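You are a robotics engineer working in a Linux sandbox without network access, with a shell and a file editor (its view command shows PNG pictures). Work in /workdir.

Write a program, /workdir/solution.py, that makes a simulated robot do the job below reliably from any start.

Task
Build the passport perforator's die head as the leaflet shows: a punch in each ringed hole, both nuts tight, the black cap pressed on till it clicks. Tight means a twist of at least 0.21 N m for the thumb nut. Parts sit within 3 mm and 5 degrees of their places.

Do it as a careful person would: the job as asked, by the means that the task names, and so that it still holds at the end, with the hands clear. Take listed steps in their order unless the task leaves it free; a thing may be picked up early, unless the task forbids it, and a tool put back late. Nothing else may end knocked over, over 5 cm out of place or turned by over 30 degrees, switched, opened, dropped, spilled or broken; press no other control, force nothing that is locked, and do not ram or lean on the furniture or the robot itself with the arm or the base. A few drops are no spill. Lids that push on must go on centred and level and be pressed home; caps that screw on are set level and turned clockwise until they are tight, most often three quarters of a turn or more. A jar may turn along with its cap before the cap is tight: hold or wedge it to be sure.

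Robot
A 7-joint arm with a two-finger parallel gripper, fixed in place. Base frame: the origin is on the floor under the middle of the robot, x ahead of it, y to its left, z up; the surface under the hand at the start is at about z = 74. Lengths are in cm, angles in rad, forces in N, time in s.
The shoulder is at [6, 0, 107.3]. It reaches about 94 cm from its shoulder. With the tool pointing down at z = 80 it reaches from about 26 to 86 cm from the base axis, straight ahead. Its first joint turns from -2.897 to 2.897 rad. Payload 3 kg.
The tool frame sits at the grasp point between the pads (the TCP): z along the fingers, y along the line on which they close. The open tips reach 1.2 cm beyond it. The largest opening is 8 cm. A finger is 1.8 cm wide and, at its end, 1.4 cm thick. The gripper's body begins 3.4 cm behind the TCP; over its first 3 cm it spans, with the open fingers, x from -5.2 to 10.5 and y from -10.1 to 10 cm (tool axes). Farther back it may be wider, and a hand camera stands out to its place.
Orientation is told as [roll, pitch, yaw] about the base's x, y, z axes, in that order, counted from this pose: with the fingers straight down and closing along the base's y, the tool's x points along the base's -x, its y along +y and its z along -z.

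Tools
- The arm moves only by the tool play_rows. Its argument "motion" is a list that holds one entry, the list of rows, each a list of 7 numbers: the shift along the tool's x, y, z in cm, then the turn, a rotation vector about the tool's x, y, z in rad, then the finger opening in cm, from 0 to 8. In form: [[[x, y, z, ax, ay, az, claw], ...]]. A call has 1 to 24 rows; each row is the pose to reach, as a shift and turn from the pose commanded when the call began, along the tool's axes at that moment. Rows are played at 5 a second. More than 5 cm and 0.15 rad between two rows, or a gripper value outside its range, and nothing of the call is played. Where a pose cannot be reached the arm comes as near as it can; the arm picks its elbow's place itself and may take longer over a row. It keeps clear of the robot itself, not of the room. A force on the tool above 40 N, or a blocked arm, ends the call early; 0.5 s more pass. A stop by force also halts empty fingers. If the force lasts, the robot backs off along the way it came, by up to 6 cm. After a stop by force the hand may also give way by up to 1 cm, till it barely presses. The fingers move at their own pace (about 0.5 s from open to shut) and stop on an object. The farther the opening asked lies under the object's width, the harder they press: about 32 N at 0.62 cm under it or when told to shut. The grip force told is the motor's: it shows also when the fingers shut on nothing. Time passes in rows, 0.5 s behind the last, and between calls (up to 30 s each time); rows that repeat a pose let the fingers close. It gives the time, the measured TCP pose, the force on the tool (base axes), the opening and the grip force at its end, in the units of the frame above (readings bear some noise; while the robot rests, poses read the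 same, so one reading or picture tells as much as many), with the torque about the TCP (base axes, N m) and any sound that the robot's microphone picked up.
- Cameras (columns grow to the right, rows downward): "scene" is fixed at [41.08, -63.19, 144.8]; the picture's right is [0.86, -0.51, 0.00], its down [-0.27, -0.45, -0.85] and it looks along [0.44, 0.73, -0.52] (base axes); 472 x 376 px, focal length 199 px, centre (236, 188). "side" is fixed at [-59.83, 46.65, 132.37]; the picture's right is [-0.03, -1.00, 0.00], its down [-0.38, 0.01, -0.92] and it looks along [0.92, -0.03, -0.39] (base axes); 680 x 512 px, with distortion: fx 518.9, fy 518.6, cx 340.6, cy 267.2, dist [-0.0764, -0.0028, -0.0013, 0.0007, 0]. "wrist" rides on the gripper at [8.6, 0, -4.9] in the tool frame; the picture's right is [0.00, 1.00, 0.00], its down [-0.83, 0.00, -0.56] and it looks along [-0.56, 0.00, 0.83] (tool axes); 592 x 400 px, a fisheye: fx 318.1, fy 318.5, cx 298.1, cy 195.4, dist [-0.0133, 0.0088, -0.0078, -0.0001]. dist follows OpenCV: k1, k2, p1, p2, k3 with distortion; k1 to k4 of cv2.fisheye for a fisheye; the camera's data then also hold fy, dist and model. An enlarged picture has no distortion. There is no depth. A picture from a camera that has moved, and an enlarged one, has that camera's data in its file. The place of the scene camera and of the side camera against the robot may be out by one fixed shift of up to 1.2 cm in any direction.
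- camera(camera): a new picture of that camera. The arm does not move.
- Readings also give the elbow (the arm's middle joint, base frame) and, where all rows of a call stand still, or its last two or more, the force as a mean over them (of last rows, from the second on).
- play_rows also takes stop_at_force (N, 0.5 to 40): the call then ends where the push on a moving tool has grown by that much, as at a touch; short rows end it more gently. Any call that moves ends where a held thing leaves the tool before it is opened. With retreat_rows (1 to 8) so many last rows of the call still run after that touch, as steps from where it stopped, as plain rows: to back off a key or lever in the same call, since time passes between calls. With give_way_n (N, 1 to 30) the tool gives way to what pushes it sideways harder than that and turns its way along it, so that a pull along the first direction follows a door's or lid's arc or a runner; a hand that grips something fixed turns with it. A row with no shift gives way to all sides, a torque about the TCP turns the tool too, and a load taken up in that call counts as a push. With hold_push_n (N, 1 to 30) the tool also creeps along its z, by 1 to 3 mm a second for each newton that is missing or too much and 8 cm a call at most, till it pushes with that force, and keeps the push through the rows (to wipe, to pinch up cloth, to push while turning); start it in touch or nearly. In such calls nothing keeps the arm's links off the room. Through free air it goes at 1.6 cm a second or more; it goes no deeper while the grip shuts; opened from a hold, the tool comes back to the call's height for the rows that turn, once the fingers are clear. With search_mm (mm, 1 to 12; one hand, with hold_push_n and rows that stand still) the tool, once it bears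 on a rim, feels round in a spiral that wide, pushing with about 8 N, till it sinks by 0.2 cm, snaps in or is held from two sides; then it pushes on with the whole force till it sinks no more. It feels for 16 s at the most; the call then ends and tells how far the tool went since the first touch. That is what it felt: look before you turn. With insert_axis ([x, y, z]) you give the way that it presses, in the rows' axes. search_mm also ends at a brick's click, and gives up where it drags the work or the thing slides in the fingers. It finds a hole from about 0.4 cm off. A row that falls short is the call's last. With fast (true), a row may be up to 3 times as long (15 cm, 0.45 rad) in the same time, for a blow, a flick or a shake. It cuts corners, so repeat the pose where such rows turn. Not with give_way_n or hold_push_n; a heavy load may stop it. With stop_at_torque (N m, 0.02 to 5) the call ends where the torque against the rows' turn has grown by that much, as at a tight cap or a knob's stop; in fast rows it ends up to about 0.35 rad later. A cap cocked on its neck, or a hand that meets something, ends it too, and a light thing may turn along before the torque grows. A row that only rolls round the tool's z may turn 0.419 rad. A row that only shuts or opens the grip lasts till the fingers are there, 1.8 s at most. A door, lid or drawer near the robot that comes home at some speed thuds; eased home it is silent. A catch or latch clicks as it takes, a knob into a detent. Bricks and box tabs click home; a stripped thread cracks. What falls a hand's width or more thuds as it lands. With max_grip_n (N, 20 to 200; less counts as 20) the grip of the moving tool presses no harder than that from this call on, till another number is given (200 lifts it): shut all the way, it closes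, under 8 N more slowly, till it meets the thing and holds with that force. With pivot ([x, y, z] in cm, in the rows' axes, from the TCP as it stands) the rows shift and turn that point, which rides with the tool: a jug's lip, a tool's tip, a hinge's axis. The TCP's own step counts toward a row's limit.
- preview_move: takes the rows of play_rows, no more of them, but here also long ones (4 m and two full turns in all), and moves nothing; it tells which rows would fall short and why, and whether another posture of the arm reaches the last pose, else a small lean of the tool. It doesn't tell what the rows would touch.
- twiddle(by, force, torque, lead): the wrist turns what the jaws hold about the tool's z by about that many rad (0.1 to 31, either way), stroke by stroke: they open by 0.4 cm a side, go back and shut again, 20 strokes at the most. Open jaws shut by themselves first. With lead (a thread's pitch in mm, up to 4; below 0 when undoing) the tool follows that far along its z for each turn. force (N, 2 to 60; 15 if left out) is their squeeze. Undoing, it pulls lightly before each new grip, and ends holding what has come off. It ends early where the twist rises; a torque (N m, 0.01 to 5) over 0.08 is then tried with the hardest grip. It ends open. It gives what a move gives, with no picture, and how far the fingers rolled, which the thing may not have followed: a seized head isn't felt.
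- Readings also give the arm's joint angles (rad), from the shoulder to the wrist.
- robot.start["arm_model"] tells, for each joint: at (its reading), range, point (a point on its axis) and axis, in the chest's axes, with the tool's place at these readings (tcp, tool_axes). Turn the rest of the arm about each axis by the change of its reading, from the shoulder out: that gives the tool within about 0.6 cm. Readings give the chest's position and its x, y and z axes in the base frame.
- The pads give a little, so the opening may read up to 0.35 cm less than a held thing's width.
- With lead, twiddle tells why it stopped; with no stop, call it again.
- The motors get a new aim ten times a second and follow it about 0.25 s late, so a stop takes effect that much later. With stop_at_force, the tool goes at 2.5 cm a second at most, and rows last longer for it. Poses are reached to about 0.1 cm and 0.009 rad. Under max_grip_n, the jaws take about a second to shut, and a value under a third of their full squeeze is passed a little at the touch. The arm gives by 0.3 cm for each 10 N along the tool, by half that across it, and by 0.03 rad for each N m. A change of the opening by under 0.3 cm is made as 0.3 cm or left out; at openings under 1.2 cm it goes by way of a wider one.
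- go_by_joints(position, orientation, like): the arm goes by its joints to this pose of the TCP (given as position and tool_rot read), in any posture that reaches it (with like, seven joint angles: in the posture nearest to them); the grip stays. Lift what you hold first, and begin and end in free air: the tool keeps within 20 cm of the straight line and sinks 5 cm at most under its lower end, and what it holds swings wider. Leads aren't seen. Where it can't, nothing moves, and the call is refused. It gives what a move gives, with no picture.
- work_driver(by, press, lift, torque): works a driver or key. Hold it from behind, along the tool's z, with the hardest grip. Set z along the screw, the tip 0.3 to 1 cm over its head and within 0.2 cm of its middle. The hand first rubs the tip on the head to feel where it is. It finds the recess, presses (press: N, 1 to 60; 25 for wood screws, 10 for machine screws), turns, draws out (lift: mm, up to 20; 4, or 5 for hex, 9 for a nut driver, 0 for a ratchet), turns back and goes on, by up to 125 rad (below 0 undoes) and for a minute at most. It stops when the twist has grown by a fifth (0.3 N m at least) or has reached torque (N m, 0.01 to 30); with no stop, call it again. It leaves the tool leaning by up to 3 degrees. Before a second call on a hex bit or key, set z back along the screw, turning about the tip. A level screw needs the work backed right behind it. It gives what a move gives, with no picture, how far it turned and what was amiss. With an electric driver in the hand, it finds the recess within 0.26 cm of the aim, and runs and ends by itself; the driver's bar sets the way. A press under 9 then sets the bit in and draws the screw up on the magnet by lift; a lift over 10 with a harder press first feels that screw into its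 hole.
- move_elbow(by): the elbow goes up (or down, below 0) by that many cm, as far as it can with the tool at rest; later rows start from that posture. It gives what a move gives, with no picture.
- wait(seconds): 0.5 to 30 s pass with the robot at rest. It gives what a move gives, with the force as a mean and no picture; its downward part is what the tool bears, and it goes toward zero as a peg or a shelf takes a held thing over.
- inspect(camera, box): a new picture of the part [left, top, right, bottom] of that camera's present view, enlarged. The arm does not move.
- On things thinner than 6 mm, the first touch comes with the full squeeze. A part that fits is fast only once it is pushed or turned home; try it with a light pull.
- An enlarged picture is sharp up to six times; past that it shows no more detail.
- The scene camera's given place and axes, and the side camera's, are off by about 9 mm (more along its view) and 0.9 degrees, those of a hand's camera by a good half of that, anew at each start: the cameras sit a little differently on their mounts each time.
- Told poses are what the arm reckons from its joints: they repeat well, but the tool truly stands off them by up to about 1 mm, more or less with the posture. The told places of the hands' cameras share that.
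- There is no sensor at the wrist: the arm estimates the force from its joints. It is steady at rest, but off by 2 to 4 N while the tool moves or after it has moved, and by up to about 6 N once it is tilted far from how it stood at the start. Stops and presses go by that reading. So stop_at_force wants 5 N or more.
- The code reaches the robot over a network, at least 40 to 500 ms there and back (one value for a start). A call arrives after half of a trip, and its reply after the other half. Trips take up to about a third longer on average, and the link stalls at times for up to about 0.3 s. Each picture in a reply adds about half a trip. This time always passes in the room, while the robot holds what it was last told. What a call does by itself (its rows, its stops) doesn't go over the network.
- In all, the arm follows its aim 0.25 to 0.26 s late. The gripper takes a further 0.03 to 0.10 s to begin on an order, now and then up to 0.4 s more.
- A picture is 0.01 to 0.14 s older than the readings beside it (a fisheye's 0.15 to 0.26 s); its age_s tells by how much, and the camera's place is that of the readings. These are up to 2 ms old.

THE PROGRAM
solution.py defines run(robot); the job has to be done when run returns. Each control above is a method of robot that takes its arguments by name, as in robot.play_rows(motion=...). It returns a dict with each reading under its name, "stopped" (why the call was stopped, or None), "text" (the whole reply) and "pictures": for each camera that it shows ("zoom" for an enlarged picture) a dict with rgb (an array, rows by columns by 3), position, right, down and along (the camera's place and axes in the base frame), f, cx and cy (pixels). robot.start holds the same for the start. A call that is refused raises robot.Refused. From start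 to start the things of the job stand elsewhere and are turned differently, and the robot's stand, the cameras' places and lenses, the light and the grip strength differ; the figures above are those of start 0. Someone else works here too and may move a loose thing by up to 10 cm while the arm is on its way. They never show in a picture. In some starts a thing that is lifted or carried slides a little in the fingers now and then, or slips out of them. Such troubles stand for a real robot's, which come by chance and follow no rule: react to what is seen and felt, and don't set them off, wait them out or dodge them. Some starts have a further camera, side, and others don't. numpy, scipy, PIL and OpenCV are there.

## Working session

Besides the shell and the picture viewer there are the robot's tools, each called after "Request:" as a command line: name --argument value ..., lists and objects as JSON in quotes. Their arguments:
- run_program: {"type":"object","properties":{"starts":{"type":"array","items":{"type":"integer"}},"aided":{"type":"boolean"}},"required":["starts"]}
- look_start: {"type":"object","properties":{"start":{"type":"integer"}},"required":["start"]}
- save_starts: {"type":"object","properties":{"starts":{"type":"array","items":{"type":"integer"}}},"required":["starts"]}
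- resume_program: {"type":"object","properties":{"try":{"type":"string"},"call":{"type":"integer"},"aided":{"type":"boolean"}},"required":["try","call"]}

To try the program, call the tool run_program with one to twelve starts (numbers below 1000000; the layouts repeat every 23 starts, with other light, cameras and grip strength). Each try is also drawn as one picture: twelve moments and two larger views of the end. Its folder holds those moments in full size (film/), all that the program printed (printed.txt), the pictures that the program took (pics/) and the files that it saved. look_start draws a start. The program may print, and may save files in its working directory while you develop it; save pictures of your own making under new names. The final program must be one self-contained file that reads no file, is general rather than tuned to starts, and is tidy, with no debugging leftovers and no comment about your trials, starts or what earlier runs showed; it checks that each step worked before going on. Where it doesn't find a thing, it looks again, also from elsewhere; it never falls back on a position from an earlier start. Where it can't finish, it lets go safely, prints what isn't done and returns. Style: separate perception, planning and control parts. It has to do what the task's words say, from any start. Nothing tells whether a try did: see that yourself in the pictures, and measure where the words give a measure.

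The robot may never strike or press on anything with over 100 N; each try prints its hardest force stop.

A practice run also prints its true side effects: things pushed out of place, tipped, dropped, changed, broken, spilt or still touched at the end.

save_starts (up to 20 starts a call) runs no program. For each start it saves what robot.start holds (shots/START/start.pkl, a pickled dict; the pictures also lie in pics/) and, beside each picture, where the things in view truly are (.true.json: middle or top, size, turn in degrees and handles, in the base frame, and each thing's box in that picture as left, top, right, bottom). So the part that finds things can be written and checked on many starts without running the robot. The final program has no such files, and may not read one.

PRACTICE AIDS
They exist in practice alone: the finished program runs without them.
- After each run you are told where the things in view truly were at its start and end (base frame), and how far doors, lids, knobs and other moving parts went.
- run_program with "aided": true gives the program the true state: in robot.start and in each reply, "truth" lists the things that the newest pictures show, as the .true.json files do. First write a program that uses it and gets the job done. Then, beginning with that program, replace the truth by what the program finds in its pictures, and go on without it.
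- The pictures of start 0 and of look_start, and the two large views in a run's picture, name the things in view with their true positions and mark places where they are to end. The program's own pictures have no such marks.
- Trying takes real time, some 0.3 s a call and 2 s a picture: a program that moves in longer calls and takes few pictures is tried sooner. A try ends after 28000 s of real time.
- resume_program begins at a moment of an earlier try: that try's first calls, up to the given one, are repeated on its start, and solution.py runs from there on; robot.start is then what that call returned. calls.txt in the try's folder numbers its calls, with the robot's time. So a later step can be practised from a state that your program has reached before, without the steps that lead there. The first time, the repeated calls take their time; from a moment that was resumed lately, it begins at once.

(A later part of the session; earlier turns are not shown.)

```bash
cd /workdir && cat src/70_job.py
```

```text
class Handler:
    """Looks round, travels, picks parts up and sets them down."""

    SURVEY_HEIGHT = TABLE + 30.5
    SURVEY_RINGS = ((42, 0.0, 0.25), (58, -1.5, 0.35), (68, -3.0, 0.45))
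    SURVEY_STEP = 0.37

    def __init__(self, robot):
        self.arm = Arm(robot)
        self.eye = Eye(robot, self.arm)
        self.kinematics = Kinematics(robot.start)
        self.scene = Scene()
        self.middle_bearing = self.kinematics.bearing(self.arm.aim.p)
        self.failed_grasps, self.suspects, self.sweeps = [], [], 0

    def planner(self, *but):
        return Planner(self.kinematics, self.scene.others(*but), self.arm.aim)

    def go(self, pose, claw=None):
        """Travels to a pose, clear of all things, and keeps the elbow up."""
        claw = self.arm.claw if claw is None else claw
        for _ in range(3):
            path = self.planner().route(pose, max(claw, self.arm.gap), self.arm.load)
            if path is None:
                raise Mishap("there is no free way")
            arrived = self.arm.play(path + [pose], claw)
            if self.arm.stopped:
                raise Mishap(f"the arm was stopped on its way ({self.arm.stopped})", self.arm.pose.p)
            self.lift_elbow(0.45 if arrived else 0.1)
            if arrived:
                return
        raise Mishap("the arm doesn't get there")

    def lift_elbow(self, slack):
        """Brings the arm back to its elbow-up posture, from high enough for the hand's dip on the way."""
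        here = self.arm.aim
        joints = self.kinematics.solve(here)
        if joints is None or abs(joints - self.arm.joints).max() < slack:
            return
        lift = self.planner().headroom(self.arm.joints, joints, self.arm.gap, self.arm.load)
        if lift == 0:
            self.arm.swing(here, joints)
        elif lift and self.kinematics.solve(here.raised(lift)) is not None:
            self.arm.move(here.raised(lift))
            self.arm.swing(here.raised(lift), joints)
            self.arm.move(here)

    def lookout(self, pose, points, shifts):
        """The pose, shifted as little as needed for the camera to see the points past the load."""
        planner, load = self.planner(), self.arm.load

        def cost(tool):
            room = planner.room(tool, self.arm.gap, load, 1.0)
            shown = Outlook(tool, self.arm.gap, self.eye.mount, load).shows(points).mean()
            return planner.strain(tool) + 0.05 * tool.distance(pose) - 3 * shown - 5 * room

        return min((pose.shifted(shift) for shift in shifts), key=cost)

    def ring_views(self, ring, bearings):
        """Views from high up along an arc round the shoulder, from the nearer end on."""
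        radius, spin, pitch = ring
        here = self.kinematics.bearing(self.arm.aim.p)
        views = []
        for bearing in sorted((b for b in bearings if abs(b) < 2.5), reverse=here > np.mean(bearings)):
            pose = self.kinematics.from_polar(radius, bearing, self.SURVEY_HEIGHT, spin, pitch)
            if self.arm.swing(pose, self.kinematics.solve(pose)):
                views.append(self.eye.view())
        return views

    def stagger(self):
        """The share of a step by which a sweep is shifted, so that each looks from other places."""
        self.sweeps += 1
        return 0.38 * (self.sweeps - 1) % 1

    def survey(self):
        """Finds with a first sweep which way the things on the table lie, then each of them."""
        swept = self.middle_bearing + self.SURVEY_STEP * (np.arange(-2, 3) + self.stagger())
        views = self.ring_views(self.SURVEY_RINGS[0], swept)
        spots = [spot for spot in calibrate(self.eye.mount, views)
                 if abs(spot[2] - TABLE - 12) < 16 and 35 < np.hypot(*spot[:2]) < 100]
        if len(spots) > 10:
            self.middle_bearing = np.percentile([self.kinematics.bearing(spot) for spot in spots], (5, 95)).mean()
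        bearings = self.middle_bearing + self.SURVEY_STEP * np.arange(-2.5, 3)
        further = [b for b in bearings if abs(swept - b).min() > 0.6 * self.SURVEY_STEP]
        views += self.ring_views(self.SURVEY_RINGS[0], further) if further else []
        for ring in self.SURVEY_RINGS[1:]:
            views += self.ring_views(ring, bearings)
        corners = np.array([self.kinematics.from_polar(radius, self.middle_bearing + bearing, 0, 0).p[:2]
                            for radius in (24, 100) for bearing in np.linspace(-1.3, 1.3, 9)])
        self.scene.survey(views, corners.min(0), corners.max(0))

    def look_round(self, place, radius=16.0, closely=False):
        """Looks at a place from several sides and brings the scene up to date there."""
        centre = np.array([*place[:2], TABLE + 1])
        views = []
        for pose in self.planner().viewpoints(centre, 1.7 * radius, 8.0):
            if self.arm.load:
                pose = self.lookout(pose, centre + circle(radius / 2, 0)[0], [*circle(12, 0, count=8)[0], 0 * UP])
            self.go(pose, None if self.arm.load else 8.0)
            views.append(self.eye.view())
            if closely:
                views.append(self.eye.close_up(place, 4.5))
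        if views:
            self.scene.revise(views, centre, radius)

    def look_at_stack(self):
        self.look_round(self.scene.stack()[0].pose.p, 12.0)

    def follow_hint(self):
        """Looks closely at a place where a missing part may have shown, if there is one."""
        hinted = [shape for shape in self.scene.parts_missing() if shape in self.scene.hints]
        if hinted:
            self.look_round(self.scene.hints.pop(hinted[0]), 12.0, closely=True)

    def search_table(self):
        """Looks over the whole table for what is missing, each time from other places."""
        bearings = self.middle_bearing + self.SURVEY_STEP * (np.arange(-3, 3) + self.stagger())
        here = self.kinematics.bearing(self.arm.aim.p)
        self.go(self.kinematics.from_polar(50, here, self.SURVEY_HEIGHT, -1.0, 0.3), 8.0)
        views = [view for ring in self.SURVEY_RINGS for view in self.ring_views(ring, bearings)]
        self.scene.revise(views, self.kinematics.from_polar(45, self.middle_bearing, TABLE, 0).p, 55)

    def check_place(self, target):
        """Makes sure by a view from here that the target, and the things round it, are still in their places."""
        views = [self.eye.view()]
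        neighbours = [thing for thing in self.scene.near(target.middle, 14)
                      if thing not in (target, *self.suspects) and self.scene.in_sight(thing, views)]
        gone = [thing for thing in neighbours if not self.scene.still_there(thing, views)]
        self.suspects += gone
        if target.shape.round and not self.scene.in_sight(target, views, 0.4):
            views += self.side_views(target)
        elif target.shape.round and target.pose.tilt > 0.05:
            views.append(self.eye.close_up(target.middle, 3.5))
        if not self.scene.track(target, views, usual_doubt(target.shape, target.pose) / 2):
            self.scene.forget(target)
            raise Mishap(f"the {target.shape.name} isn't in its place", target.middle)
        if gone:
            raise Mishap(f"things have moved round the {target.shape.name}", target.middle)

    def side_views(self, thing):
        """Close views of a thing that is hidden from here, from where it shows; the hand then comes back."""
        here, others, views = self.arm.aim, self.scene.others(thing), []
        for pose in self.planner().viewpoints(thing.middle, 22, self.arm.gap):
            if Sighting(Outlook(pose, self.arm.gap, self.eye.mount), thing.shape, thing.pose, others).share > 0.4:
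                self.go(pose)
                views.append(self.eye.close_up(thing.middle, 3.5))
        self.go(here)
        return views

    def pick(self, thing, use_cost, rough=False):
        """Takes a thing up; False if there is no way to grasp it."""
        seen_from = None
        for _ in range(4):
            grasp, _ = self.planner(thing).grasp(thing, use_cost, self.failed_grasps, rough)
            if grasp is None:
                return False
            hover = grasp.tool.raised(Planner.HOVER)
            if seen_from and seen_from.distance(hover) < 2.5 and seen_from.angle(hover) < 0.6:
                break
            self.failed_grasps.append(grasp.tool)
            self.go(hover, grasp.width + FINGER_ROOM)
            self.failed_grasps.pop()
            self.check_place(thing)
            seen_from = hover
        self.failed_grasps.append(grasp.tool)
        self.take(thing, grasp)
        self.failed_grasps.pop()
        self.arm.move(hover)
        return True

    def take(self, thing, grasp):
        """Comes down round a thing from just above, shuts the fingers on it and draws it gently free."""
        hover = grasp.tool.raised(Planner.HOVER)
        self.arm.move(hover, grasp.width + FINGER_ROOM)
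        if not self.arm.descend(grasp.tool.raised(-0.05 * (grasp.width == PLATE_WIDTH)), 0.5):
            raise Mishap(f"the fingers didn't get down round the {thing.shape.name}", thing.middle)
        self.arm.set_fingers(0.0)
        if not grasp.fits(self.arm.gap):
            self.scene.forget(thing)
            raise Mishap(f"the fingers didn't shut on the {thing.shape.name}", thing.middle)
        self.arm.load = Load(thing, self.arm.pose.inverse() @ thing.pose, min(grasp.width, self.arm.gap + 0.4))
        self.scene.take(thing)
        if self.arm.feel(grasp.tool.raised(SHANK), 0.5, 20) > 1.0:
            self.release(Planner.HOVER)
            raise Mishap(f"the {thing.shape.name} is stuck", thing.middle)

    def drag_free(self, plate):
        """Drags a plate away from what it leans on or lies against, if there is a way, and looks where it is then."""
        way = self.planner(plate).dragging(plate, self.scene.table)
        if way is None:
            raise Mishap(f"the {plate.shape.name} can't be grasped", plate.middle)
        tool, shift = way
        self.go(tool.raised(Planner.HOVER), 0.0)
        self.arm.feel(tool.raised(-1.0), 0.25)
        self.arm.wipe(shift, 14)
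        self.arm.move(self.arm.aim.raised(Planner.HOVER))
        self.look_round(plate.middle + shift)

    def track_load(self, views):
        """Finds from views how the load sits in the fingers; False if it doesn't show there."""
        load, tool = self.arm.load, self.arm.pose
        square = squeezed(load.grip, load.thing.shape)
        guesses = [(square, (0.12, 0.03, 0.12, 0.01, 0.04, 0.01)), (load.grip, (0.12, 0.05, 0.12, 0.03, 0.04, 0.01)),
                   (square, (0.4, 0.04, 0.4, 0.03, 0.2, 0.03))]
        if load.thing.shape is NUT:
            guesses.append((turned_over(square, NUT), guesses[0][1]))
        views = [view.but(carried=[]) for view in views]
        matcher = Matcher(load.thing.shape, views, self.scene.things, tool.R, tool.R @ (0.4 * UP - square.p))
        pose, rating = matcher.best([matcher.fit(tool @ grip, doubt)[0] for grip, doubt in guesses])
        if rating > LEAST_RATING:
            load.grip = tool.inverse() @ pose
        return rating > LEAST_RATING

    def release(self, rise):
        """Lets go of the load where it is and draws the hand up."""
        load, self.arm.load = self.arm.load, None
        load.thing.pose = self.arm.pose @ load.grip
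        self.scene.put(load.thing)
        self.arm.set_fingers(load.width + FINGER_ROOM)
        self.arm.move(self.arm.aim.raised(rise))

    def free_spots(self, thing, near):
        return list(itertools.islice(self.planner(thing).free_spots(thing.shape, self.scene.table, near), 0, 40, 8))

    def stowing_cost(self, thing):
        """A function that rates a load of this thing by how upright it can be set down."""
        planner, spots = self.planner(thing), self.free_spots(thing, thing.middle)[:1]
        return lambda load: next((3 * tilt for tilt, *_ in planner.stowings(load, spots)), np.inf)

    def set_aside(self, use_cost=None):
        """Puts the load on a free spot of the table, if it can be so that a grasp for its use is then possible."""
        load, planner = self.arm.load, self.planner()
        self.track_load([self.eye.view()])
        ways = list(itertools.islice(planner.stowings(load, self.free_spots(load.thing, self.arm.pose.p)), 12))
        if not ways:
            raise Mishap(f"there is no free spot for the {load.thing.shape.name}")
        handy = (way for way in ways if use_cost and planner.grasp(Thing(load.thing.shape, way[2]), use_cost)[0])
        _, placing, rest = next(handy, ways[0])
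        tool = (placing.goal @ load.grip.inverse()).raised(placing.drop)
        self.go(tool.raised(Planner.HOVER))
        self.arm.descend(tool, 0.3)
        self.release(Planner.HOVER)
        load.thing.pose = rest

    def let_go(self):
        """Sets the load on a free spot or, failing that, on whatever is under it."""
        try:
            self.set_aside()
        except Mishap:
            if self.arm.load and not self.arm.lost_load():
                height = hand_height(self.arm.pose, self.arm.gap, self.arm.load)
                self.arm.descend(self.arm.aim.raised(0.1 - height))
                self.release(Planner.HOVER)

    def get_clear(self):
        """Lets go of what isn't a load, and lifts the hand out from between the things."""
        if self.arm.lost_load():
            self.arm.load, self.scene.held = None, []
        if not self.arm.load and self.arm.claw == 0:
            self.arm.set_fingers(min(8.0, self.arm.gap + FINGER_ROOM))
        low = hand_height(self.arm.pose, self.arm.gap, self.arm.load)
        self.arm.play(straight(self.arm.aim, self.arm.aim.raised(np.clip(POST_TOP + 1.5 - low, 0.5, 10))))

    def recover(self, place):
        """Gets the hand clear after a mishap, and looks ever more widely for what has changed."""
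        place = self.arm.pose.p if self.arm.lost_load() else place
        self.get_clear()
        if not self.scene.stack():
            return
        if place is not None:
            self.look_round(place)
        for look in (self.follow_hint, self.look_at_stack, self.follow_hint, self.search_table, self.follow_hint):
            if self.scene.parts_missing() and not self.arm.load:
                look()


class Job:
    """Builds the die head step by step."""

    PITCH = 0.125
    NUT_GRIP = 30
    TRIES = 8

    def __init__(self, robot):
        self.hand = Handler(robot)
        self.arm, self.eye, self.scene = self.hand.arm, self.hand.eye, self.hand.scene
        self.refused = robot.Refused

    def steps(self):
        """The leaflet's steps in their order: what is done, and how."""
        seats = [(f"seat a {seat.shape.name}", partial(self.fill, seat)) for seat in SEATS]
        nuts = [(f"{verb} a thumb nut", partial(action, seat))
                for verb, action in (("run down", self.run_down), ("tighten", self.tighten))
                for seat in SEATS if seat.shape is NUT]
        return [("find the parts", self.find_parts), *seats[:-1], *nuts, seats[-1],
                ("press the cap home", self.press_cap)]

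    def run(self):
        steps = self.steps()
        try:
            while steps:
                self.persist(steps[0][1])
                steps.pop(0)
        except Exception as trouble:
            left = ", ".join(f"{name} ({count}x)" for name, count in Counter(name for name, _ in steps).items())
            print(f"Stopped: {trouble}. Not done: {left}.")
        else:
            print("The die head is built.")
        self.stand_clear()

    def persist(self, step):
        """Tries a step till it works, with a recovery after each mishap."""
        trouble = None
        for _ in range(self.TRIES):
            try:
                if trouble:
                    self.hand.recover(trouble.place)
                return step()
            except Mishap as mishap:
                trouble = mishap
        raise trouble

    def stand_clear(self):
        """Puts down what the hand still holds and lifts it away."""
        try:
            self.hand.get_clear()
            if self.arm.load:
                self.hand.let_go()
            self.arm.move(self.arm.aim.raised(np.clip(TABLE + 22 - self.arm.aim.p[2], 0, 12)))
        except (Mishap, self.refused) as trouble:
            print(f"The hand isn't clear: {trouble}.")

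    def find_parts(self):
        self.hand.survey()
        if not self.scene.all(SHOE) or len(self.scene.parts_missing()) > 3:
            raise Mishap("the parts aren't in sight")

    def base(self, shape):
        return next(thing for thing in self.scene.stack() if thing.shape is shape)

    def placing(self, seat, planner, load, turns=36):
        return planner.placing(load, alike(seat.pose(self.base(seat.base)), seat.shape, turns), seat.entry, seat.drop)

    def seat_cost(self, seat, planner):
        """A function that rates a load for the seat."""
        return lambda load: self.placing(seat, planner, load, 12)[1]

    def fetch(self, seat):
        """Takes up a part for the seat, first one that has landed on the stack; False if it was only got free."""
        parts = sorted(self.scene.loose(seat.shape), key=lambda part: -self.hand.kinematics.polar(part.pose)[0])
        if not parts:
            raise Mishap(f"no loose {seat.shape.name} is in sight")
        strays = [part for part in parts if part.middle[2] > TABLE + 2.5]
        if self.pick_any(strays, seat):
            return True
        if any(map(self.make_room, strays)):
            return False
        if self.pick_any([part for part in parts if part not in strays], seat):
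            return True
        if seat.shape.round:
            raise Mishap(f"the {seat.shape.name} can't be grasped", parts[0].middle)
        self.hand.drag_free(parts[0])
        return False

    def make_room(self, stray):
        """Sets aside the seated punch that is nearest to a stray part; False if there is none to take."""
        def gap(punch):
            return np.linalg.norm(stray.cloud() - punch.pose(UP * PUNCH.height), axis=1).min()

        for punch in sorted((part for part in self.scene.top() if part.shape is PUNCH), key=gap):
            if gap(punch) < 3.0 and self.hand.pick(punch, self.hand.stowing_cost(punch)):
                self.hand.set_aside()
                return True
        return False

    def pick_any(self, parts, seat):
        """Takes up one of the parts, with a grasp that suits the seat or else to set it down more handily."""
        return (any(self.hand.pick(part, self.seat_cost(seat, self.hand.planner(part))) for part in parts)
                or any(self.hand.pick(part, self.hand.stowing_cost(part), rough=True) for part in parts))

    def fill(self, last):
        """Sees to it that a seat, and each seat before it, has its part; gives that of the last."""
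        seats = SEATS[:SEATS.index(last) + 1]
        for _ in range(16):
            parts = {seat: self.scene.occupant(seat) for seat in SEATS if seat in seats or seat.shape is last.shape}
            empty = [seat for seat in seats if parts[seat] is None]
            if not empty:
                return parts[last]
            if self.arm.load and self.arm.load.thing.shape is not empty[0].shape:
                self.hand.set_aside()
            if self.arm.load or self.fetch(empty[0]):
                self.deliver(empty[0])
        raise Mishap(f"no grasp of the {last.shape.name} suits its seat")

    def deliver(self, seat):
        """Puts the load on the seat or, if it can't go there as it is held, sets it down for a better grasp."""
        part, placing = self.arm.load.thing, self.arm.load.misses < 2 and self.sight(seat)
        if placing:
            self.insert(seat, placing)
            self.confirm(seat, part)
        else:
            self.hand.set_aside(self.seat_cost(seat, self.hand.planner()))

    def sight(self, seat):
        """Brings the load over the seat and measures both; gives the placing, or None if the grasp doesn't suit."""
        load, base = self.arm.load, self.base(seat.base)
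        for _ in range(3):
            placing, _ = self.placing(seat, self.hand.planner(), load)
            if placing is None:
                return None
            hover = (placing.goal @ load.grip.inverse()).raised(seat.entry + 1.6)
            self.hand.go(hover if seat.shape.round else self.plate_lookout(hover))
            on_base = base.pose.inverse() @ placing.goal
            views = [self.eye.view()]
            if seat.shape.round:
                views.append(self.eye.close_up(seat.pose(base).p + (seat.entry + 1.6) * UP, 3.2))
            if not self.hand.track_load(views):
                load.misses += 1
                raise Mishap(f"the {seat.shape.name} doesn't show in the fingers")
            if not self.scene.track_stack(views, base):
                raise Mishap("the stack isn't in its place", base.middle)
            if not self.scene.check_top(views):
                self.hand.set_aside()
                raise Mishap("a part has left its seat", base.middle)
            placing, _ = self.hand.planner().placing(load, [base.pose @ on_base], seat.entry, seat.drop)
            if placing and (placing.goal @ load.grip.inverse()).angle(hover) < 0.15:
                return placing
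        return None

    def plate_lookout(self, hover):
        """A pose near the hover from which the plate hides neither the posts nor the parts it is to lie on."""
        shoe = self.base(SHOE).pose
        posts = [shoe(circle(0.7, z, x)[0]) for x in POSTS for z in (POST_TOP - 1, POST_TOP)]
        below = [part.middle + circle(0.7, 1.0)[0] for part in self.scene.top()]
        shifts = [side * reach * shoe.R[:, 1] for side in (-1, 1) for reach in (4.5, 6, 7.5, 9, 10.5)]
        return self.hand.lookout(hover, np.vstack(posts + below), shifts)

    def insert(self, seat, placing):
        """Lowers the load into the seat and lets go; a plate first comes to rest there, if the fingers reach."""
        tool = placing.goal @ self.arm.load.grip.inverse()
        lowest = tool.p[2] + (placing.drop or (0.05 if seat.shape.round else -0.12))
        self.arm.move(tool.raised(seat.entry + 1.6))
        self.arm.line_up(tool.raised(seat.entry + 0.3))
        for reach in (0.18, 0.18, 0.35, 0):
            self.arm.feel(Pose((*self.arm.aim.p[:2], lowest), self.arm.aim.R), 0.25)
            if self.arm.pose.p[2] - tool.p[2] - placing.drop < 0.3:
                if seat.shape is BACKING_PLATE:
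                    self.arm.wiggle(0.15)  # One end may hang on the shoulder that the posts have just over this seat.
                return self.hand.release(max(4.0, seat.entry - placing.drop))
            if reach:
                self.arm.wiggle(reach)
        self.arm.load.misses += 1
        raise Mishap(f"the {seat.shape.name} doesn't go home")

    def confirm(self, seat, part):
        """Checks by a view that the part has come to rest in its seat."""
        base = self.base(seat.base)
        part.pose = min(alike(seat.pose(base), part.shape), key=part.pose.angle)
        self.scene.seated.append(part)
        views = [self.eye.view()]
        self.scene.track_stack(views)
        pose = self.scene.locate(part, views, (0.04, 0.04, 0.3, 0.01, 0.01, 0.005))
        if pose is None or pose.distance(part.pose) > 0.35 or not seat.holds(Thing(part.shape, pose), base):
            self.scene.seated.remove(part)
            raise Mishap(f"the {part.shape.name} isn't in its seat", base.middle)
        if not self.scene.check_top(views):
            raise Mishap("a part has left its seat", base.middle)

    def over_nut(self, nut, spin, rise=0.0):
        return Pose(nut.pose.p + (1.55 + rise) * UP, hand_axes(self.hand.kinematics.bearing(nut.pose.p) - spin))

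    def gauge(self, nut):
        """Looks at a nut from above it; tells how far it has yet to go down."""
        self.hand.go(self.over_nut(nut, self.hand.kinematics.spin(self.arm.aim), 4.0), 3.8)
        views = [self.eye.view(), self.eye.close_up(nut.middle, 3.0)]
        plate = self.base(BACKING_PLATE)
        if not self.scene.track_stack(views) or not self.scene.track(nut, views, (0.02, 0.02, 0.25, 0, 0, 0)):
            raise Mishap("the thumb nut doesn't show on its post", nut.middle)
        return plate.pose.inverse()(nut.pose.p)[2] - 0.6

    def strokes(self, nut, angle):
        """Turns a nut clockwise by the angle, stroke by stroke, following it down."""
        kinematics = self.hand.kinematics
        offset = self.arm.joints[6] - kinematics.spin(self.arm.pose)
        low, high = kinematics.low[6] - offset + 0.25, kinematics.high[6] - offset - 0.25
        count = int(angle / (high - low)) + 1
        stroke = angle / count
        low = np.clip(kinematics.spin(self.arm.aim), low, high - stroke)
        self.hand.go(self.over_nut(nut, low, 3.0), 3.8)
        if not self.arm.descend(self.over_nut(nut, low)):
            raise Mishap("the fingers didn't get down round the thumb nut")
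        spins = np.linspace(low, low + stroke, int(stroke / 0.4) + 2)
        for number in range(count):
            if number:
                self.arm.play([self.over_nut(nut, spin) for spin in spins[::-1]], 3.8)
            sink = (spins - low) * self.PITCH / (2 * np.pi)
            path = [self.over_nut(nut, spin, -depth) for spin, depth in zip(spins, sink)]
            if not self.arm.play(path, 0.0, max_grip_n=self.NUT_GRIP):
                raise Mishap(f"turning the thumb nut was stopped ({self.arm.stopped})")
            nut.pose = nut.pose.raised(-sink[-1])
        self.arm.set_fingers(3.8)

    def run_down(self, seat):
        """Screws a nut down to just over the plate, so that neither nut tips the plate."""
        nut = self.fill(seat)
        for _ in range(3):
            height = self.gauge(nut)
            if height < 0.22:
                return
            self.strokes(nut, (height - 0.08) / self.PITCH * 2 * np.pi)
        raise Mishap("the thumb nut doesn't run down")

    def tighten(self, seat):
        """Turns a nut till the twist has risen, then once more with the full grip."""
        nut = self.fill(seat)
        self.gauge(nut)
        if not self.arm.descend(self.over_nut(nut, self.hand.kinematics.spin(self.arm.aim))):
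            raise Mishap("the fingers didn't get down round the thumb nut")
        for _ in range(2):
            self.arm.twiddle(by=12.0, lead=10 * self.PITCH, torque=0.26)
            if self.arm.stopped:
                break
        self.gauge(nut)
        self.strokes(nut, 2.0)
        if self.gauge(nut) > 0.25:
            raise Mishap("the thumb nut isn't down on the plate")

    def press_cap(self):
        """Presses on the cap with the shut fingers, ever harder till it clicks."""
        cap = self.fill(SEATS[-1])
        spin = self.hand.kinematics.spin(self.arm.aim)
        top = Pose(cap.pose.p + (CAP.height + 1.2) * UP, hand_axes(self.hand.kinematics.bearing(cap.pose.p) - spin))
        self.hand.go(top.raised(2.5), 0.0)
        self.arm.sounds.clear()
        for force in (20, 28, 36):
            self.arm.move(top.raised(0.5))
            self.arm.feel(top.raised(-1.6), 0.1, force)
            if self.arm.sounds:
                break
        self.arm.move(top.raised(4.0))
        if not self.arm.sounds:
            raise Mishap("the cap doesn't click")


def run(robot):
    Job(robot).run()
```

```bash
cd /workdir && cat src/55_plan.py src/60_arm.py
```

```text
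ROUND_GRIPS = {SPRING: [(1.9, 2.0), (0.6, 2.0)], PUNCH: [(3.3, 1.3)], NUT: [(1.05, 2.8)], CAP: [(1.05, 2.8)],
               BACKING_PLATE: [(1.33, 1.6)]}
FINGER_ROOM = 1.0
LEAST_DOWN = 0.3


@dataclass
class Grasp:
    """A hand pose at a part, and the part's width there; in a rough grasp the part may turn between the pads."""
    tool: Pose
    width: float
    rough: bool = False

    def fits(self, gap):
        """Whether fingers that have shut to this gap hold the part."""
        return (0.25 if self.rough else self.width - 0.4) < gap < self.width + 0.3


@dataclass
class Load:
    """A part in the hand; the grip is its pose in the tool's frame, and misses count how often it didn't go home."""
    thing: Thing
    grip: Pose
    width: float
    misses: int = 0


@dataclass
class Placing:
    """A pose for the load, and how far over it the fingers have to let go."""
    goal: Pose
    drop: float


def cheapest(options, further_cost):
    """Of (cost, option) pairs, the best with the further cost added, and its whole cost."""
    best, least = None, np.inf
    for cost, option in sorted(options, key=lambda pair: pair[0]):
        if cost >= least - 0.15:
            break
        cost += further_cost(option)
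        if cost < least:
            best, least = option, cost
    return best, least


def slant_cost(axes):
    """A cost for a hand that doesn't point down, the more so with the camera low."""
    if axes[2, 2] > -LEAST_DOWN or axes[2, 0] < -0.65:
        return np.inf
    return np.arccos(min(1, -axes[2, 2])) * 2.2 + 1.2 * max(0, -axes[2, 0]) + 2 * abs(axes[2, 1])


def round_grasps(thing):
    """Grasps across a round part, with their costs; a plate is taken by its shank only at need."""
    first = np.arctan2(thing.pose.R[2, 1], thing.pose.R[2, 0])
    standing = abs(thing.pose.R[2, 2]) > 0.9
    rolls = (0, -0.15, 0.15) if standing and thing.shape in (SPRING, NUT, CAP) else (0,)
    for yaw, pitch, roll in itertools.product(first + np.arange(24) * np.pi / 12, np.arange(48) * np.pi / 24, rolls):
        axes = hand_axes(yaw, pitch, roll)
        world = thing.pose.R @ axes
        if slant_cost(world) == np.inf or abs(world[2, 1]) > 0.45:
            continue
        asides = (0, 0.45 * np.sign(world[2, 0])) if abs(world[2, 0]) > 0.2 else (0,)
        for (height, width), depth, aside in itertools.product(ROUND_GRIPS[thing.shape], (0.4, 0.6, 0.8, 1.05), asides):
            cost = slant_cost(world) + 8 * abs(roll) + depth + 2 * abs(aside) + 4 * (thing.shape in PLATES)
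            yield cost, Grasp(thing.pose @ Pose(height * UP - axes @ (-aside, 0, depth), axes), width)


def rough_grasps(thing):
    """Grasps from any side, to take a small part out from between others, with their costs."""
    cloud, axis = thing.cloud(), thing.pose.R[:, 2]
    first = np.arctan2(axis[1], axis[0])
    for skew, pitch in itertools.product(np.arange(48) * np.pi / 24, np.arange(-0.6, 0.61, 0.1)):
        axes, ahead = hand_axes(first + skew, pitch), hand_axes(first + skew)[:, 0]
        lowest = cloud[:, 2].min() + 1.2 * np.cos(pitch) + 0.9 * abs(np.sin(pitch))
        cost = 9 + slant_cost(axes) + 1.5 * abs(np.sin(2 * skew)) * np.hypot(*axis[:2])
        for aside, lift in itertools.product(np.arange(-1.6, 1.61, 0.4), (0.08, 0.3, 0.6)):
            tool = Pose((*(thing.middle + aside * ahead - 0.7 * axes[:, 2])[:2], lowest + lift), axes)
            x, y, z = tool.inverse()(cloud).T
            between, pinched = y[abs(x) < 1.0], y[(abs(x) < 0.75) & (z < 1.0)]
            if len(pinched) > 0.08 * len(y) and np.ptp(pinched) > 0.8 * np.ptp(between):
                centred = tool.shifted(axes[:, 1] * (between.min() + between.max()) / 2)
                yield cost - 3 * len(pinched) / len(y), Grasp(centred, np.ptp(between), rough=True)


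def imbalance(along):
    """A cost for holding a plate off its middle, where its weight may turn it in the fingers."""
    return 0.12 * along ** 2 + 1.5 * max(0, abs(along) - 1.5)


def flat_grasps(thing):
    """Grasps across a plate's width, with their costs; the hand may be more upright than the plate."""
    thickness = thing.shape.solids[0].high[2]
    slant = np.arcsin(thing.pose.R[2, 1])
    rolls = np.linspace(0, -slant, int(abs(slant) / 0.045) + 1)
    for end, pitch, roll in itertools.product((0, np.pi), np.arange(-0.75, 0.76, 0.15), rolls):
        axes = turn((roll, 0, 0)) @ hand_axes(end, pitch)
        tips = 1.2 * np.cos(pitch) + 0.9 * abs(np.sin(pitch)) - PLATE_WIDTH / 2 * abs(np.sin(roll))
        for along, bite in itertools.product(np.arange(-6.5, 6.6, 0.5), {thickness - 0.13, 0.47, 0.36, 0.27}):
            cost = 1.5 * abs(pitch) + 4 * abs(roll) + imbalance(along) + 0.6 / bite
            yield cost, Grasp(thing.pose @ Pose((along, 0, thickness - bite + tips), axes), PLATE_WIDTH)


def face_grasps(thing):
    """Grasps by the faces of a plate that stands on a long edge, with their costs."""
    thickness, upper = thing.shape.solids[0].high[2], np.sign(thing.pose.R[2, 1])
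    for end, pitch, roll in itertools.product((0, np.pi), (-0.3, 0, 0.3), np.arange(-0.45, 0.46, 0.15)):
        axes = turn((roll - upper * np.pi / 2, 0, 0)) @ hand_axes(end, pitch)
        for along, depth in itertools.product(range(-6, 7), (-0.3, 0.2, 0.7)):
            cost = slant_cost(thing.pose.R @ axes) + 4 * abs(roll) + imbalance(along) + 3 - depth
            place = (along, upper * (PLATE_WIDTH / 2 - depth), thickness / 2)
            yield cost, Grasp(thing.pose @ Pose(place, axes), thickness)


def grasps(thing, rough=False):
    """All grasps of a part, with their costs; the rough ones only if asked for."""
    families = [round_grasps] * (thing.shape in ROUND_GRIPS)
    families += [rough_grasps] * rough if thing.shape.round else [flat_grasps, face_grasps]
    return [(cost, grasp) for family in families for cost, grasp in family(thing) if grasp.tool.R[2, 2] < -LEAST_DOWN]


def release_tilts(shape):
    """How a part may be tipped about its x and y when it is let go on the table, and its tilt at rest then."""
    if shape in PLATES:
        return [(0, 0, 0), (0.25, 0, 0), (0, 0.45, 0), (0, 0.9, 0), (1.15, 0, 0)]
    if shape is PUNCH:
        lying = RESTING_TILTS[PUNCH][0]
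        return [(0, 0, 0), (lying, 0, lying), (lying + 0.8, 0, lying)]
    return [(rest + extra, 0, rest) for rest in [0, *RESTING_TILTS[shape]] for extra in (0, 0.22)]


def squeezed(grip, shape):
    """The grip once the pads have squared and centred the part."""
    axis = grip.R[:, 2]
    squared = unit(axis * ([0, 1, 0] if abs(axis[1]) > 0.7 else [1, 0, 1]))
    grip = Pose(R=turn(np.cross(axis, squared))) @ grip
    return grip.shifted([0, -grip(UP * shape.height / 2)[1], 0])


def box_gaps(boxes, points):
    """The distance of each point (a column) from the nearest box."""
    beyond = (np.maximum(box.low[:, None] - points, points - box.high[:, None]) for box in boxes)
    return np.sqrt(np.min([(np.maximum(way, 0) ** 2).sum(0) for way in beyond], axis=0))


BODY_BOXES = [box.grown(0.25) for box in HAND_BOXES]
BODY_CORNERS = np.vstack([box.corners() for box in BODY_BOXES])


def hand_height(tool, gap, load=None):
    """How far the hand, with its load if given, is over the table."""
    x, y, z = abs(tool.R[2])
    lowest = min((BODY_CORNERS @ tool.R[2]).min(), -0.9 * x - (gap / 2 + 1.45) * y - 1.2 * z)
    if load:
        lowest = min(lowest, (load.grip(load.thing.shape.cloud) @ tool.R[2]).min())
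    return tool.p[2] + lowest - TABLE


class Planner:
    """Finds hand poses and paths that the arm reaches and that keep clear of the given things."""

    HOVER = 6.0
    SHUT_FINGER = finger_boxes(0)[1::2]
    LEAFLET_FACE = np.unique(Box((-21.6, 21.6), (-0.1, -0.1), (0.2, 31.0)).surface(0.7), axis=0)

    def __init__(self, kinematics, things, start):
        self.kinematics, self.things, self.start = kinematics, things, start
        clouds = [thing.pose(self.LEAFLET_FACE) if thing.shape is LEAFLET else thing.cloud() for thing in things]
        self.points = np.ascontiguousarray(np.vstack(clouds).T)
        self.tree = cKDTree(self.points.T)

    def clearance(self, tool, gap, enough):
        """The least room between the hand and any thing, as far as it is less than enough."""
        x, y, z = local = tool.R.T @ (self.points - tool.p[:, None])
        np.abs(y, out=y)
        by_body = (z < enough - 3.1) & (y < enough + 10.7) & (x > -5.8 - enough) & (x < enough + 11.8)
        by_fingers = (z < enough + 1.2) & (y < enough + gap / 2 + 2.8) & (abs(x) < enough + 1.1)
        return min(box_gaps(BODY_BOXES, local[:, by_body]).min(initial=enough),
                   box_gaps(self.SHUT_FINGER, local[:, by_fingers] - [[0], [gap / 2], [0]]).min(initial=enough))

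    def load_clearance(self, tool, load, enough):
        local = (tool @ load.grip).inverse()(self.points.T)
        near = local[abs(local).max(1) < load.thing.shape.radius + load.thing.shape.height + enough]
        return min(solid.distance(near).min(initial=enough) for solid in load.thing.shape.solids)

    def room(self, tool, gap, load, enough=2.2):
        """The least room round the hand and its load, if it has one."""
        return min(self.clearance(tool, gap, enough), self.load_clearance(tool, load, enough) if load else enough)

    def strain(self, tool):
        """A cost for the arm's posture; infinite where it doesn't reach or the forearm comes near anything."""
        joints = self.kinematics.solve(tool)
        if joints is None:
            return np.inf
        forearm = np.linspace(*self.kinematics.forward(joints)[1][[3, 5]], 6)
        if forearm[:, 2].min() < TABLE + 9 or self.tree.query(forearm, distance_upper_bound=7.8)[0].min() < np.inf:
            return np.inf
        stretch = ramp(joints[3], 0.95, self.kinematics.ELBOW_BEND)
        return 0.8 * stretch + 0.5 * ramp(abs(joints[2]), 0.2, 0.9) + 0.5 * ramp(abs(joints[4]), 0.5, 2.0)

    def travel(self, tool):
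        return 0.06 * abs(self.kinematics.spin(tool) - self.kinematics.spin(self.start))

    def descent_cost(self, tool, gap, rise):
        """A cost for coming straight down to a pose; infinite where that can't be done."""
        height = hand_height(tool, gap)
        if height < 0.04 or (room := self.clearance(tool, gap, 0.8)) < 0.06:
            return np.inf
        room = min(room, *(self.clearance(tool.raised(lift), gap, 0.8) for lift in (1.2, rise / 2, rise)))
        if room < 0.06 or (strain := self.strain(tool)) == np.inf:
            return np.inf
        return 0.25 / room - 0.25 / 0.8 + 2 * ramp(height, 0.11, 0.04) + strain + self.strain(tool.raised(rise)) / 2

    def grasp(self, thing, use_cost, failed=(), rough=False):
        """The best grasp, or None, and its cost.

        use_cost rates a load for what follows; hand poses that have failed count against like ones.
        """
        uses, least_gap = {}, 0.12 if thing.shape.round else 0.25

        def failures(tool):
            return sum(tool.distance(pose) + 3 * tool.angle(pose) < 1.5 for pose in failed)

        def further_cost(grasp):
            grip = grasp.tool.inverse() @ thing.pose
            gap = grasp.width + FINGER_ROOM
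            kind = tuple(np.round([*grip.p, *grip.R[:, 2], 0 if thing.shape.round else grip.R[0, 0]], 2))
            if uses.get(kind) == np.inf or (cost := self.descent_cost(grasp.tool, gap, self.HOVER)) == np.inf:
                return np.inf
            if kind not in uses:
                passed = np.vstack([grip(thing.shape.cloud) - lift * grasp.tool.R[2] for lift in (0, 0.7, 1.4)])
                fits = box_gaps(finger_boxes(gap)[:2] + BODY_BOXES, passed.T).min() > least_gap
                uses[kind] = use_cost(Load(thing, grip, grasp.width)) if fits else np.inf
            return cost + uses[kind]

        options = [(cost + self.travel(g.tool) + failures(g.tool), g) for cost, g in grasps(thing, rough)]
        return cheapest(options, further_cost)

    def placing(self, load, goals, entry, most_drop):
        """The best way to bring the load straight down to one of the goals, or None, and its cost."""
        back, gap = load.grip.inverse(), load.width + FINGER_ROOM

        def further_cost(placing):
            return self.descent_cost((placing.goal @ back).raised(placing.drop), gap, entry - placing.drop + 2.5)

        costs = [(slant_cost(goal.R @ back.R) + self.travel(goal @ back), goal) for goal in goals]
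        drops = np.arange(0, most_drop + 0.01, 0.15)
        options = [(cost + 0.5 * drop, Placing(goal, drop)) for cost, goal in costs for drop in drops]
        return cheapest(options, further_cost)

    def stowings(self, load, spots):
        """Ways to set the load down on the spots, the most upright first: each its tilt, placing and resting pose."""
        shape = load.thing.shape
        for tilt, lean, rest in release_tilts(shape):
            yaws = np.arange(0, 2 * np.pi, np.pi / 4 if shape.round else np.pi) if tilt + lean else [0]
            for spot, yaw in itertools.product(spots, yaws):
                placing, _ = self.placing(load, alike(spot @ resting(shape, tilt, yaw, lean), shape, 24), 3.5, 0.6)
                if placing:
                    yield tilt + lean, placing, spot @ resting(shape, rest, yaw)

    def slides(self, plate, table):
        """Shifts after which a plate lies flat and can be grasped, with their costs; they may push loose parts."""
        flat = Thing(plate.shape, Pose.level(*plate.middle[:2], TABLE, plate.pose.yaw))
        handiest = [grasp.tool for _, grasp in sorted(flat_grasps(flat), key=lambda option: option[0])[:80:2]]
        gap = PLATE_WIDTH + 2 * FINGER_ROOM
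        loose = {thing for thing in self.things
                 if thing.shape.round or (thing.shape in PLATES and thing.pose.p[2] < TABLE + 1.6)}
        for heading in flat.pose.yaw + np.arange(16) * np.pi / 8:
            met = set()
            for length in np.arange(1.0, 14.1):
                shift = length * turn(heading * UP)[:, 0]
                met |= {thing for thing in self.things if thing.reached(plate.pose(plate.shape.core) + shift, 0.15)}
                if met - loose or table.inset(flat.cloud() + shift) < 0:
                    break
                standing = [thing for thing in self.things if thing not in met]
                if any(thing.reached(flat.cloud() + shift, -0.2) for thing in standing):
                    continue
                after = Planner(self.kinematics, standing, self.start)
                if any(after.descent_cost(tool.shifted(shift), gap, self.HOVER) < np.inf for tool in handiest):
                    yield 0.2 * length + 2 * len(met), shift
                    break

    def dragging(self, plate, table):
        """The best way to drag a plate free with the shut fingers on it, or None: their pose and the shift."""
        cloud = plate.cloud()
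        top = cloud[np.linalg.norm((cloud - plate.middle)[:, :2], axis=1) < 1.3][:, 2].max()
        touches = [Pose((*plate.middle[:2], top), hand_axes(plate.pose.yaw + yaw, pitch)) @ Pose(-1.3 * UP)
                   for yaw in np.arange(8) * np.pi / 4 for pitch in (0, -0.25, 0.25, -0.5, 0.5)]
        options = [(cost + slant_cost(tool.R), (tool, shift))
                   for cost, shift in self.slides(plate, table) for tool in touches]

        def further_cost(option):
            tool, shift = option
            sunken = shift + (TABLE + plate.shape.height - top) * UP
            return sum(self.descent_cost(tool.shifted(way), 0, self.HOVER) for way in (0, shift / 2, sunken)) / 3

        return cheapest(options, further_cost)[0]

    def route(self, end, gap, load=None):
        """Poses from the start to the end, clear of everything; or None."""
        direct = self.arch(self.start, end, gap, load)
        if direct:
            return direct
        first, last = (self.sidestep(pose, gap, load) for pose in (self.start, end))
        middle = self.arch(first, last, gap, load)
        return middle and straight(self.start, first) + middle + straight(last, end)

    def sidestep(self, pose, gap, load):
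        """A pose to which the hand can go straight from this one, and that has the most room over it."""
        needed = min(self.room(pose, gap, load), 1.0) - 0.1

        def cost(near):
            steps = straight(pose, near, 1.0)
            if self.strain(near) == np.inf or any(self.room(step, gap, load) < needed for step in steps):
                return np.inf
            return 0.05 * pose.distance(near) - min(self.room(near.raised(lift), gap, load) for lift in range(0, 19, 3))

        shifts = [shift for reach in (3, 6, 10) for shift in circle(reach, 0, count=10)[0]]
        return min([pose, *map(pose.shifted, shifts)], key=cost)

    def arch(self, start, end, gap, load):
        """Poses from one to another that go up, over or round everything, and down; or None."""
        kinematics = self.kinematics
        first, last = kinematics.polar(start), kinematics.polar(end)
        lowest = max(pose.p[2] + 5.0 - hand_height(pose, gap, load) for pose in (start, end))
        level, widest = max(first[2], last[2], lowest), max(first[0], last[0])
        ends = [(pose, min(self.room(pose, gap, load), 1.0) - 0.1) for pose in (start, end)]

        def passable(pose):
            needed = min(2.2, *(0.8 * end_room + 0.25 * pose.distance(near) for near, end_room in ends))
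            return self.room(pose, gap, load) >= needed and hand_height(pose, gap, load) > 0.5

        def via(polar, rise, pull, righted):
            radius, bearing, _, spin, *slant = polar
            turned = [np.clip(spin, kinematics.low[6], kinematics.high[6])] if righted else [spin, *slant]
            return kinematics.from_polar(max(min(radius, widest - pull), 38 + righted), bearing, level + rise, *turned)

        for detour in sorted(itertools.product((0, 2, 5, 9, 15, 24), (0, 6, 13, 21, 30), (0, 7)), key=sum):
            vias = [via(first, *detour), via(last, *detour)]
            legs = [(a, b) for a, b in zip([start, *vias], [*vias, end]) if a.distance(b) + a.angle(b) > 0.01]
            path = [pose for a, b in legs for pose in kinematics.sweep(a, b) + [b]] or [end]
            if all(map(passable, path)) and all(self.strain(pose) < np.inf for pose in vias + path[1::3]):
                return path
        return None

    def headroom(self, joints, goal, gap, load):
        """How far the hand has to go up before the arm may change its posture; None if that doesn't help."""
        path = [self.kinematics.forward(between)[0] for between in np.linspace(joints, goal, 8)]
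        for lift in (0, 3, 6, 10, 15):
            lifted = (pose.raised(lift) for pose in path)
            if all(self.room(pose, gap, load) > 1.8 and hand_height(pose, gap, load) > 1.8 for pose in lifted):
                return lift
        return None

    def viewpoints(self, centre, distance, gap):
        """Hand poses from which the camera sees a place from several sides."""
        poses = []
        for spin, lean in ((-3.0, 0.15), (-1.5, 0.4), (0.0, 0.45), (1.4, 0.35)):
            axes = hand_axes(self.kinematics.bearing(centre) - spin, CAMERA_SLANT - lean)
            pose = Pose(centre - axes @ (CAMERA_PLACE + distance * CAMERA_AHEAD), axes)
            inward = unit((self.kinematics.points[0] - centre) * [1, 1, 0])
            for pull, rise in ((0, 0), (-8, 0), (7, 3), (14, 6), (21, 9)):
                near = pose.shifted(inward * pull + UP * rise)
                if self.strain(near) < 0.8 and self.clearance(near, gap, 2.0) > 1.9:
                    poses.append(near)
                    break
        return poses if self.kinematics.spin(self.start) < -0.8 else poses[::-1]

    def free_spots(self, shape, table, near):
        """Level poses on the table with room round them for a part and the fingers, the handiest first."""
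        outline = shape.bounds.grown(2.5).surface(1.5)
        outline = outline[outline[:, 2] == outline[:, 2].min()]
        taken = cKDTree(self.points[:2].T)
        bearings = self.kinematics.bearing(near) + np.arange(-1.2, 1.21, 0.06)
        yaws = (0,) if shape.round else np.arange(4) * np.pi / 4
        spots = [Pose.level(*self.kinematics.from_polar(radius, bearing, 0, 0).p[:2], TABLE, bearing + yaw)
                 for radius in range(42, 75, 4) for bearing in bearings for yaw in yaws]
        spots.sort(key=lambda spot: np.linalg.norm(spot.p - near))
        return (spot for spot in spots
                if table.inset(spot(outline)) > 0 and taken.query(spot(outline)[:, :2])[0].min() > 1.2)
# =====================================================================================
# Control
# =====================================================================================


class Mishap(Exception):
    """A step didn't work; it may be tried again after a look round the place, if one is given."""

    def __init__(self, reason, place=None):
        super().__init__(reason)
        self.place = place


class Arm:
    """Moves the hand through poses given in the base frame."""

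    ROWS_PER_CALL = 24

    def __init__(self, robot):
        self.robot, self.claw, self.sounds, self.load = robot, 8.0, [], None
        self.read(robot.start)
        self.aim = self.pose

    def read(self, reply):
        self.pose = Pose(reply["position"], Rotation.from_euler("xyz", reply["tool_rot"]).as_matrix() @ FINGERS_DOWN)
        self.gap, self.joints, self.stopped = reply["finger_gap"], reply["joint angles"], reply.get("stopped")
        self.short = "out of reach" in reply.get("text", "")
        self.sounds += [line for line in reply.get("text", "").splitlines() if line.startswith("heard")]

    def lost_load(self):
        return self.load is not None and (self.gap < self.load.width / 2 or "left the tool" in (self.stopped or ""))

    def play(self, path, claw=None, **options):
        """Goes through the poses; False if the arm was stopped or fell short."""
        self.claw = self.claw if claw is None else claw
        for first in range(0, len(path), self.ROWS_PER_CALL):
            poses = path[first:first + self.ROWS_PER_CALL]
            steps = [self.aim.inverse() @ pose for pose in poses]
            rows = [np.r_[step.p, turn_vector(step.R), self.claw].tolist() for step in steps]
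            self.read(self.robot.play_rows(motion=[rows], **options))
            if self.stopped or self.short:
                self.aim = self.pose
                if self.lost_load():
                    raise Mishap(f"the {self.load.thing.shape.name} slipped out of the fingers")
                return False
            self.aim = poses[-1]
        self.aim = self.aim.toward(self.pose, 0.5)
        return True

    def swing(self, pose, joints):
        """Goes by the joints to a pose in free air, in the given posture; False if there is no way."""
        angles = Rotation.from_matrix(pose.R @ FINGERS_DOWN).as_euler("xyz").tolist()
        try:
            self.read(self.robot.go_by_joints(position=pose.p.tolist(), orientation=angles, like=joints.tolist()))
        except self.robot.Refused:
            return False
        self.aim = self.pose
        if self.stopped:
            raise Mishap(f"the arm was stopped ({self.stopped})")
        return True

    def move(self, pose, claw=None):
        """Goes straight to a pose in free air and comes to rest there."""
        if not self.play(straight(self.aim, pose) + [pose], claw):
            raise Mishap(f"the arm was stopped ({self.stopped or 'out of reach'})")

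    def feel(self, pose, step=0.4, force=7.0):
        """Goes toward a pose, slowly at last, till it is there or touches something; tells how far short it is."""
        near = pose.toward(self.aim, min(1, 0.45 / (pose.distance(self.aim) + 1e-6)))
        self.play(straight(self.aim, near, step) + straight(near, pose, min(step, 0.12)), stop_at_force=force)
        return self.pose.distance(pose)

    def descend(self, pose, step=0.4):
        """Feels down to a pose; False if something is in the way. As the force reading wavers, it tries twice."""
        if self.feel(pose, step) < 0.3:
            return True
        self.move(self.aim.raised(0.4))
        return self.feel(pose, step) < 0.3

    def line_up(self, pose):
        """Comes down the last bit to a pose, as exactly as the joints allow."""
        self.move(pose.raised(0.5))
        for height in (0.25, 0.1, 0.0):
            if height < 0.25 and np.linalg.norm((self.pose.p - pose.p)[:2]) < 0.04 and self.pose.angle(pose) < 0.007:
                break
            self.move(pose.raised(height))

    def wiggle(self, reach):
        """Circles ever wider under a light push, to slip off a rim."""
        middle = self.aim.raised(-0.15)
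        path = [middle.nudged([reach * s * np.cos(16 * s), reach * s * np.sin(16 * s), 0, 0, 0, 0.01 * np.sin(25 * s)])
                for s in np.linspace(0.05, 1, 20)]
        self.play(path + [middle], stop_at_force=25)

    def wipe(self, shift, push):
        """Presses on what is under the fingers and goes along by the shift."""
        self.play([self.aim] * 3 + straight(self.aim, self.aim.shifted(shift), 0.25), hold_push_n=push)
        self.aim = self.pose

    def set_fingers(self, claw):
        self.play([self.aim], claw)

    def twiddle(self, **options):
        self.read(self.robot.twiddle(**options))
        self.aim, self.claw = self.pose, self.gap


class Eye:
    """Takes views with the wrist camera."""

    def __init__(self, robot, arm):
        self.robot, self.arm = robot, arm
        self.mount = Mount(arm.pose, robot.camera(camera="wrist")["pictures"]["wrist"])

    def situation(self):
        return self.arm.pose, self.arm.gap, self.mount, self.arm.load

    def view(self):
        return View(self.robot.camera(camera="wrist")["pictures"]["wrist"], *self.situation())

    def close_up(self, centre, radius):
        """An enlarged view of a place."""
        lens = self.mount.lens
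        local = (self.arm.pose @ self.mount.pose).inverse()(centre)
        half = np.clip(radius / np.linalg.norm(local) * lens.focal[0], 50, 190)
        middle = np.clip(lens.pixels(local), half, lens.size - half)
        box = [int(side) for side in (*(middle - half), *(middle + half))]
        picture = self.robot.inspect(camera="wrist", box=box)["pictures"]["zoom"]
        return View(picture, *self.situation())
```

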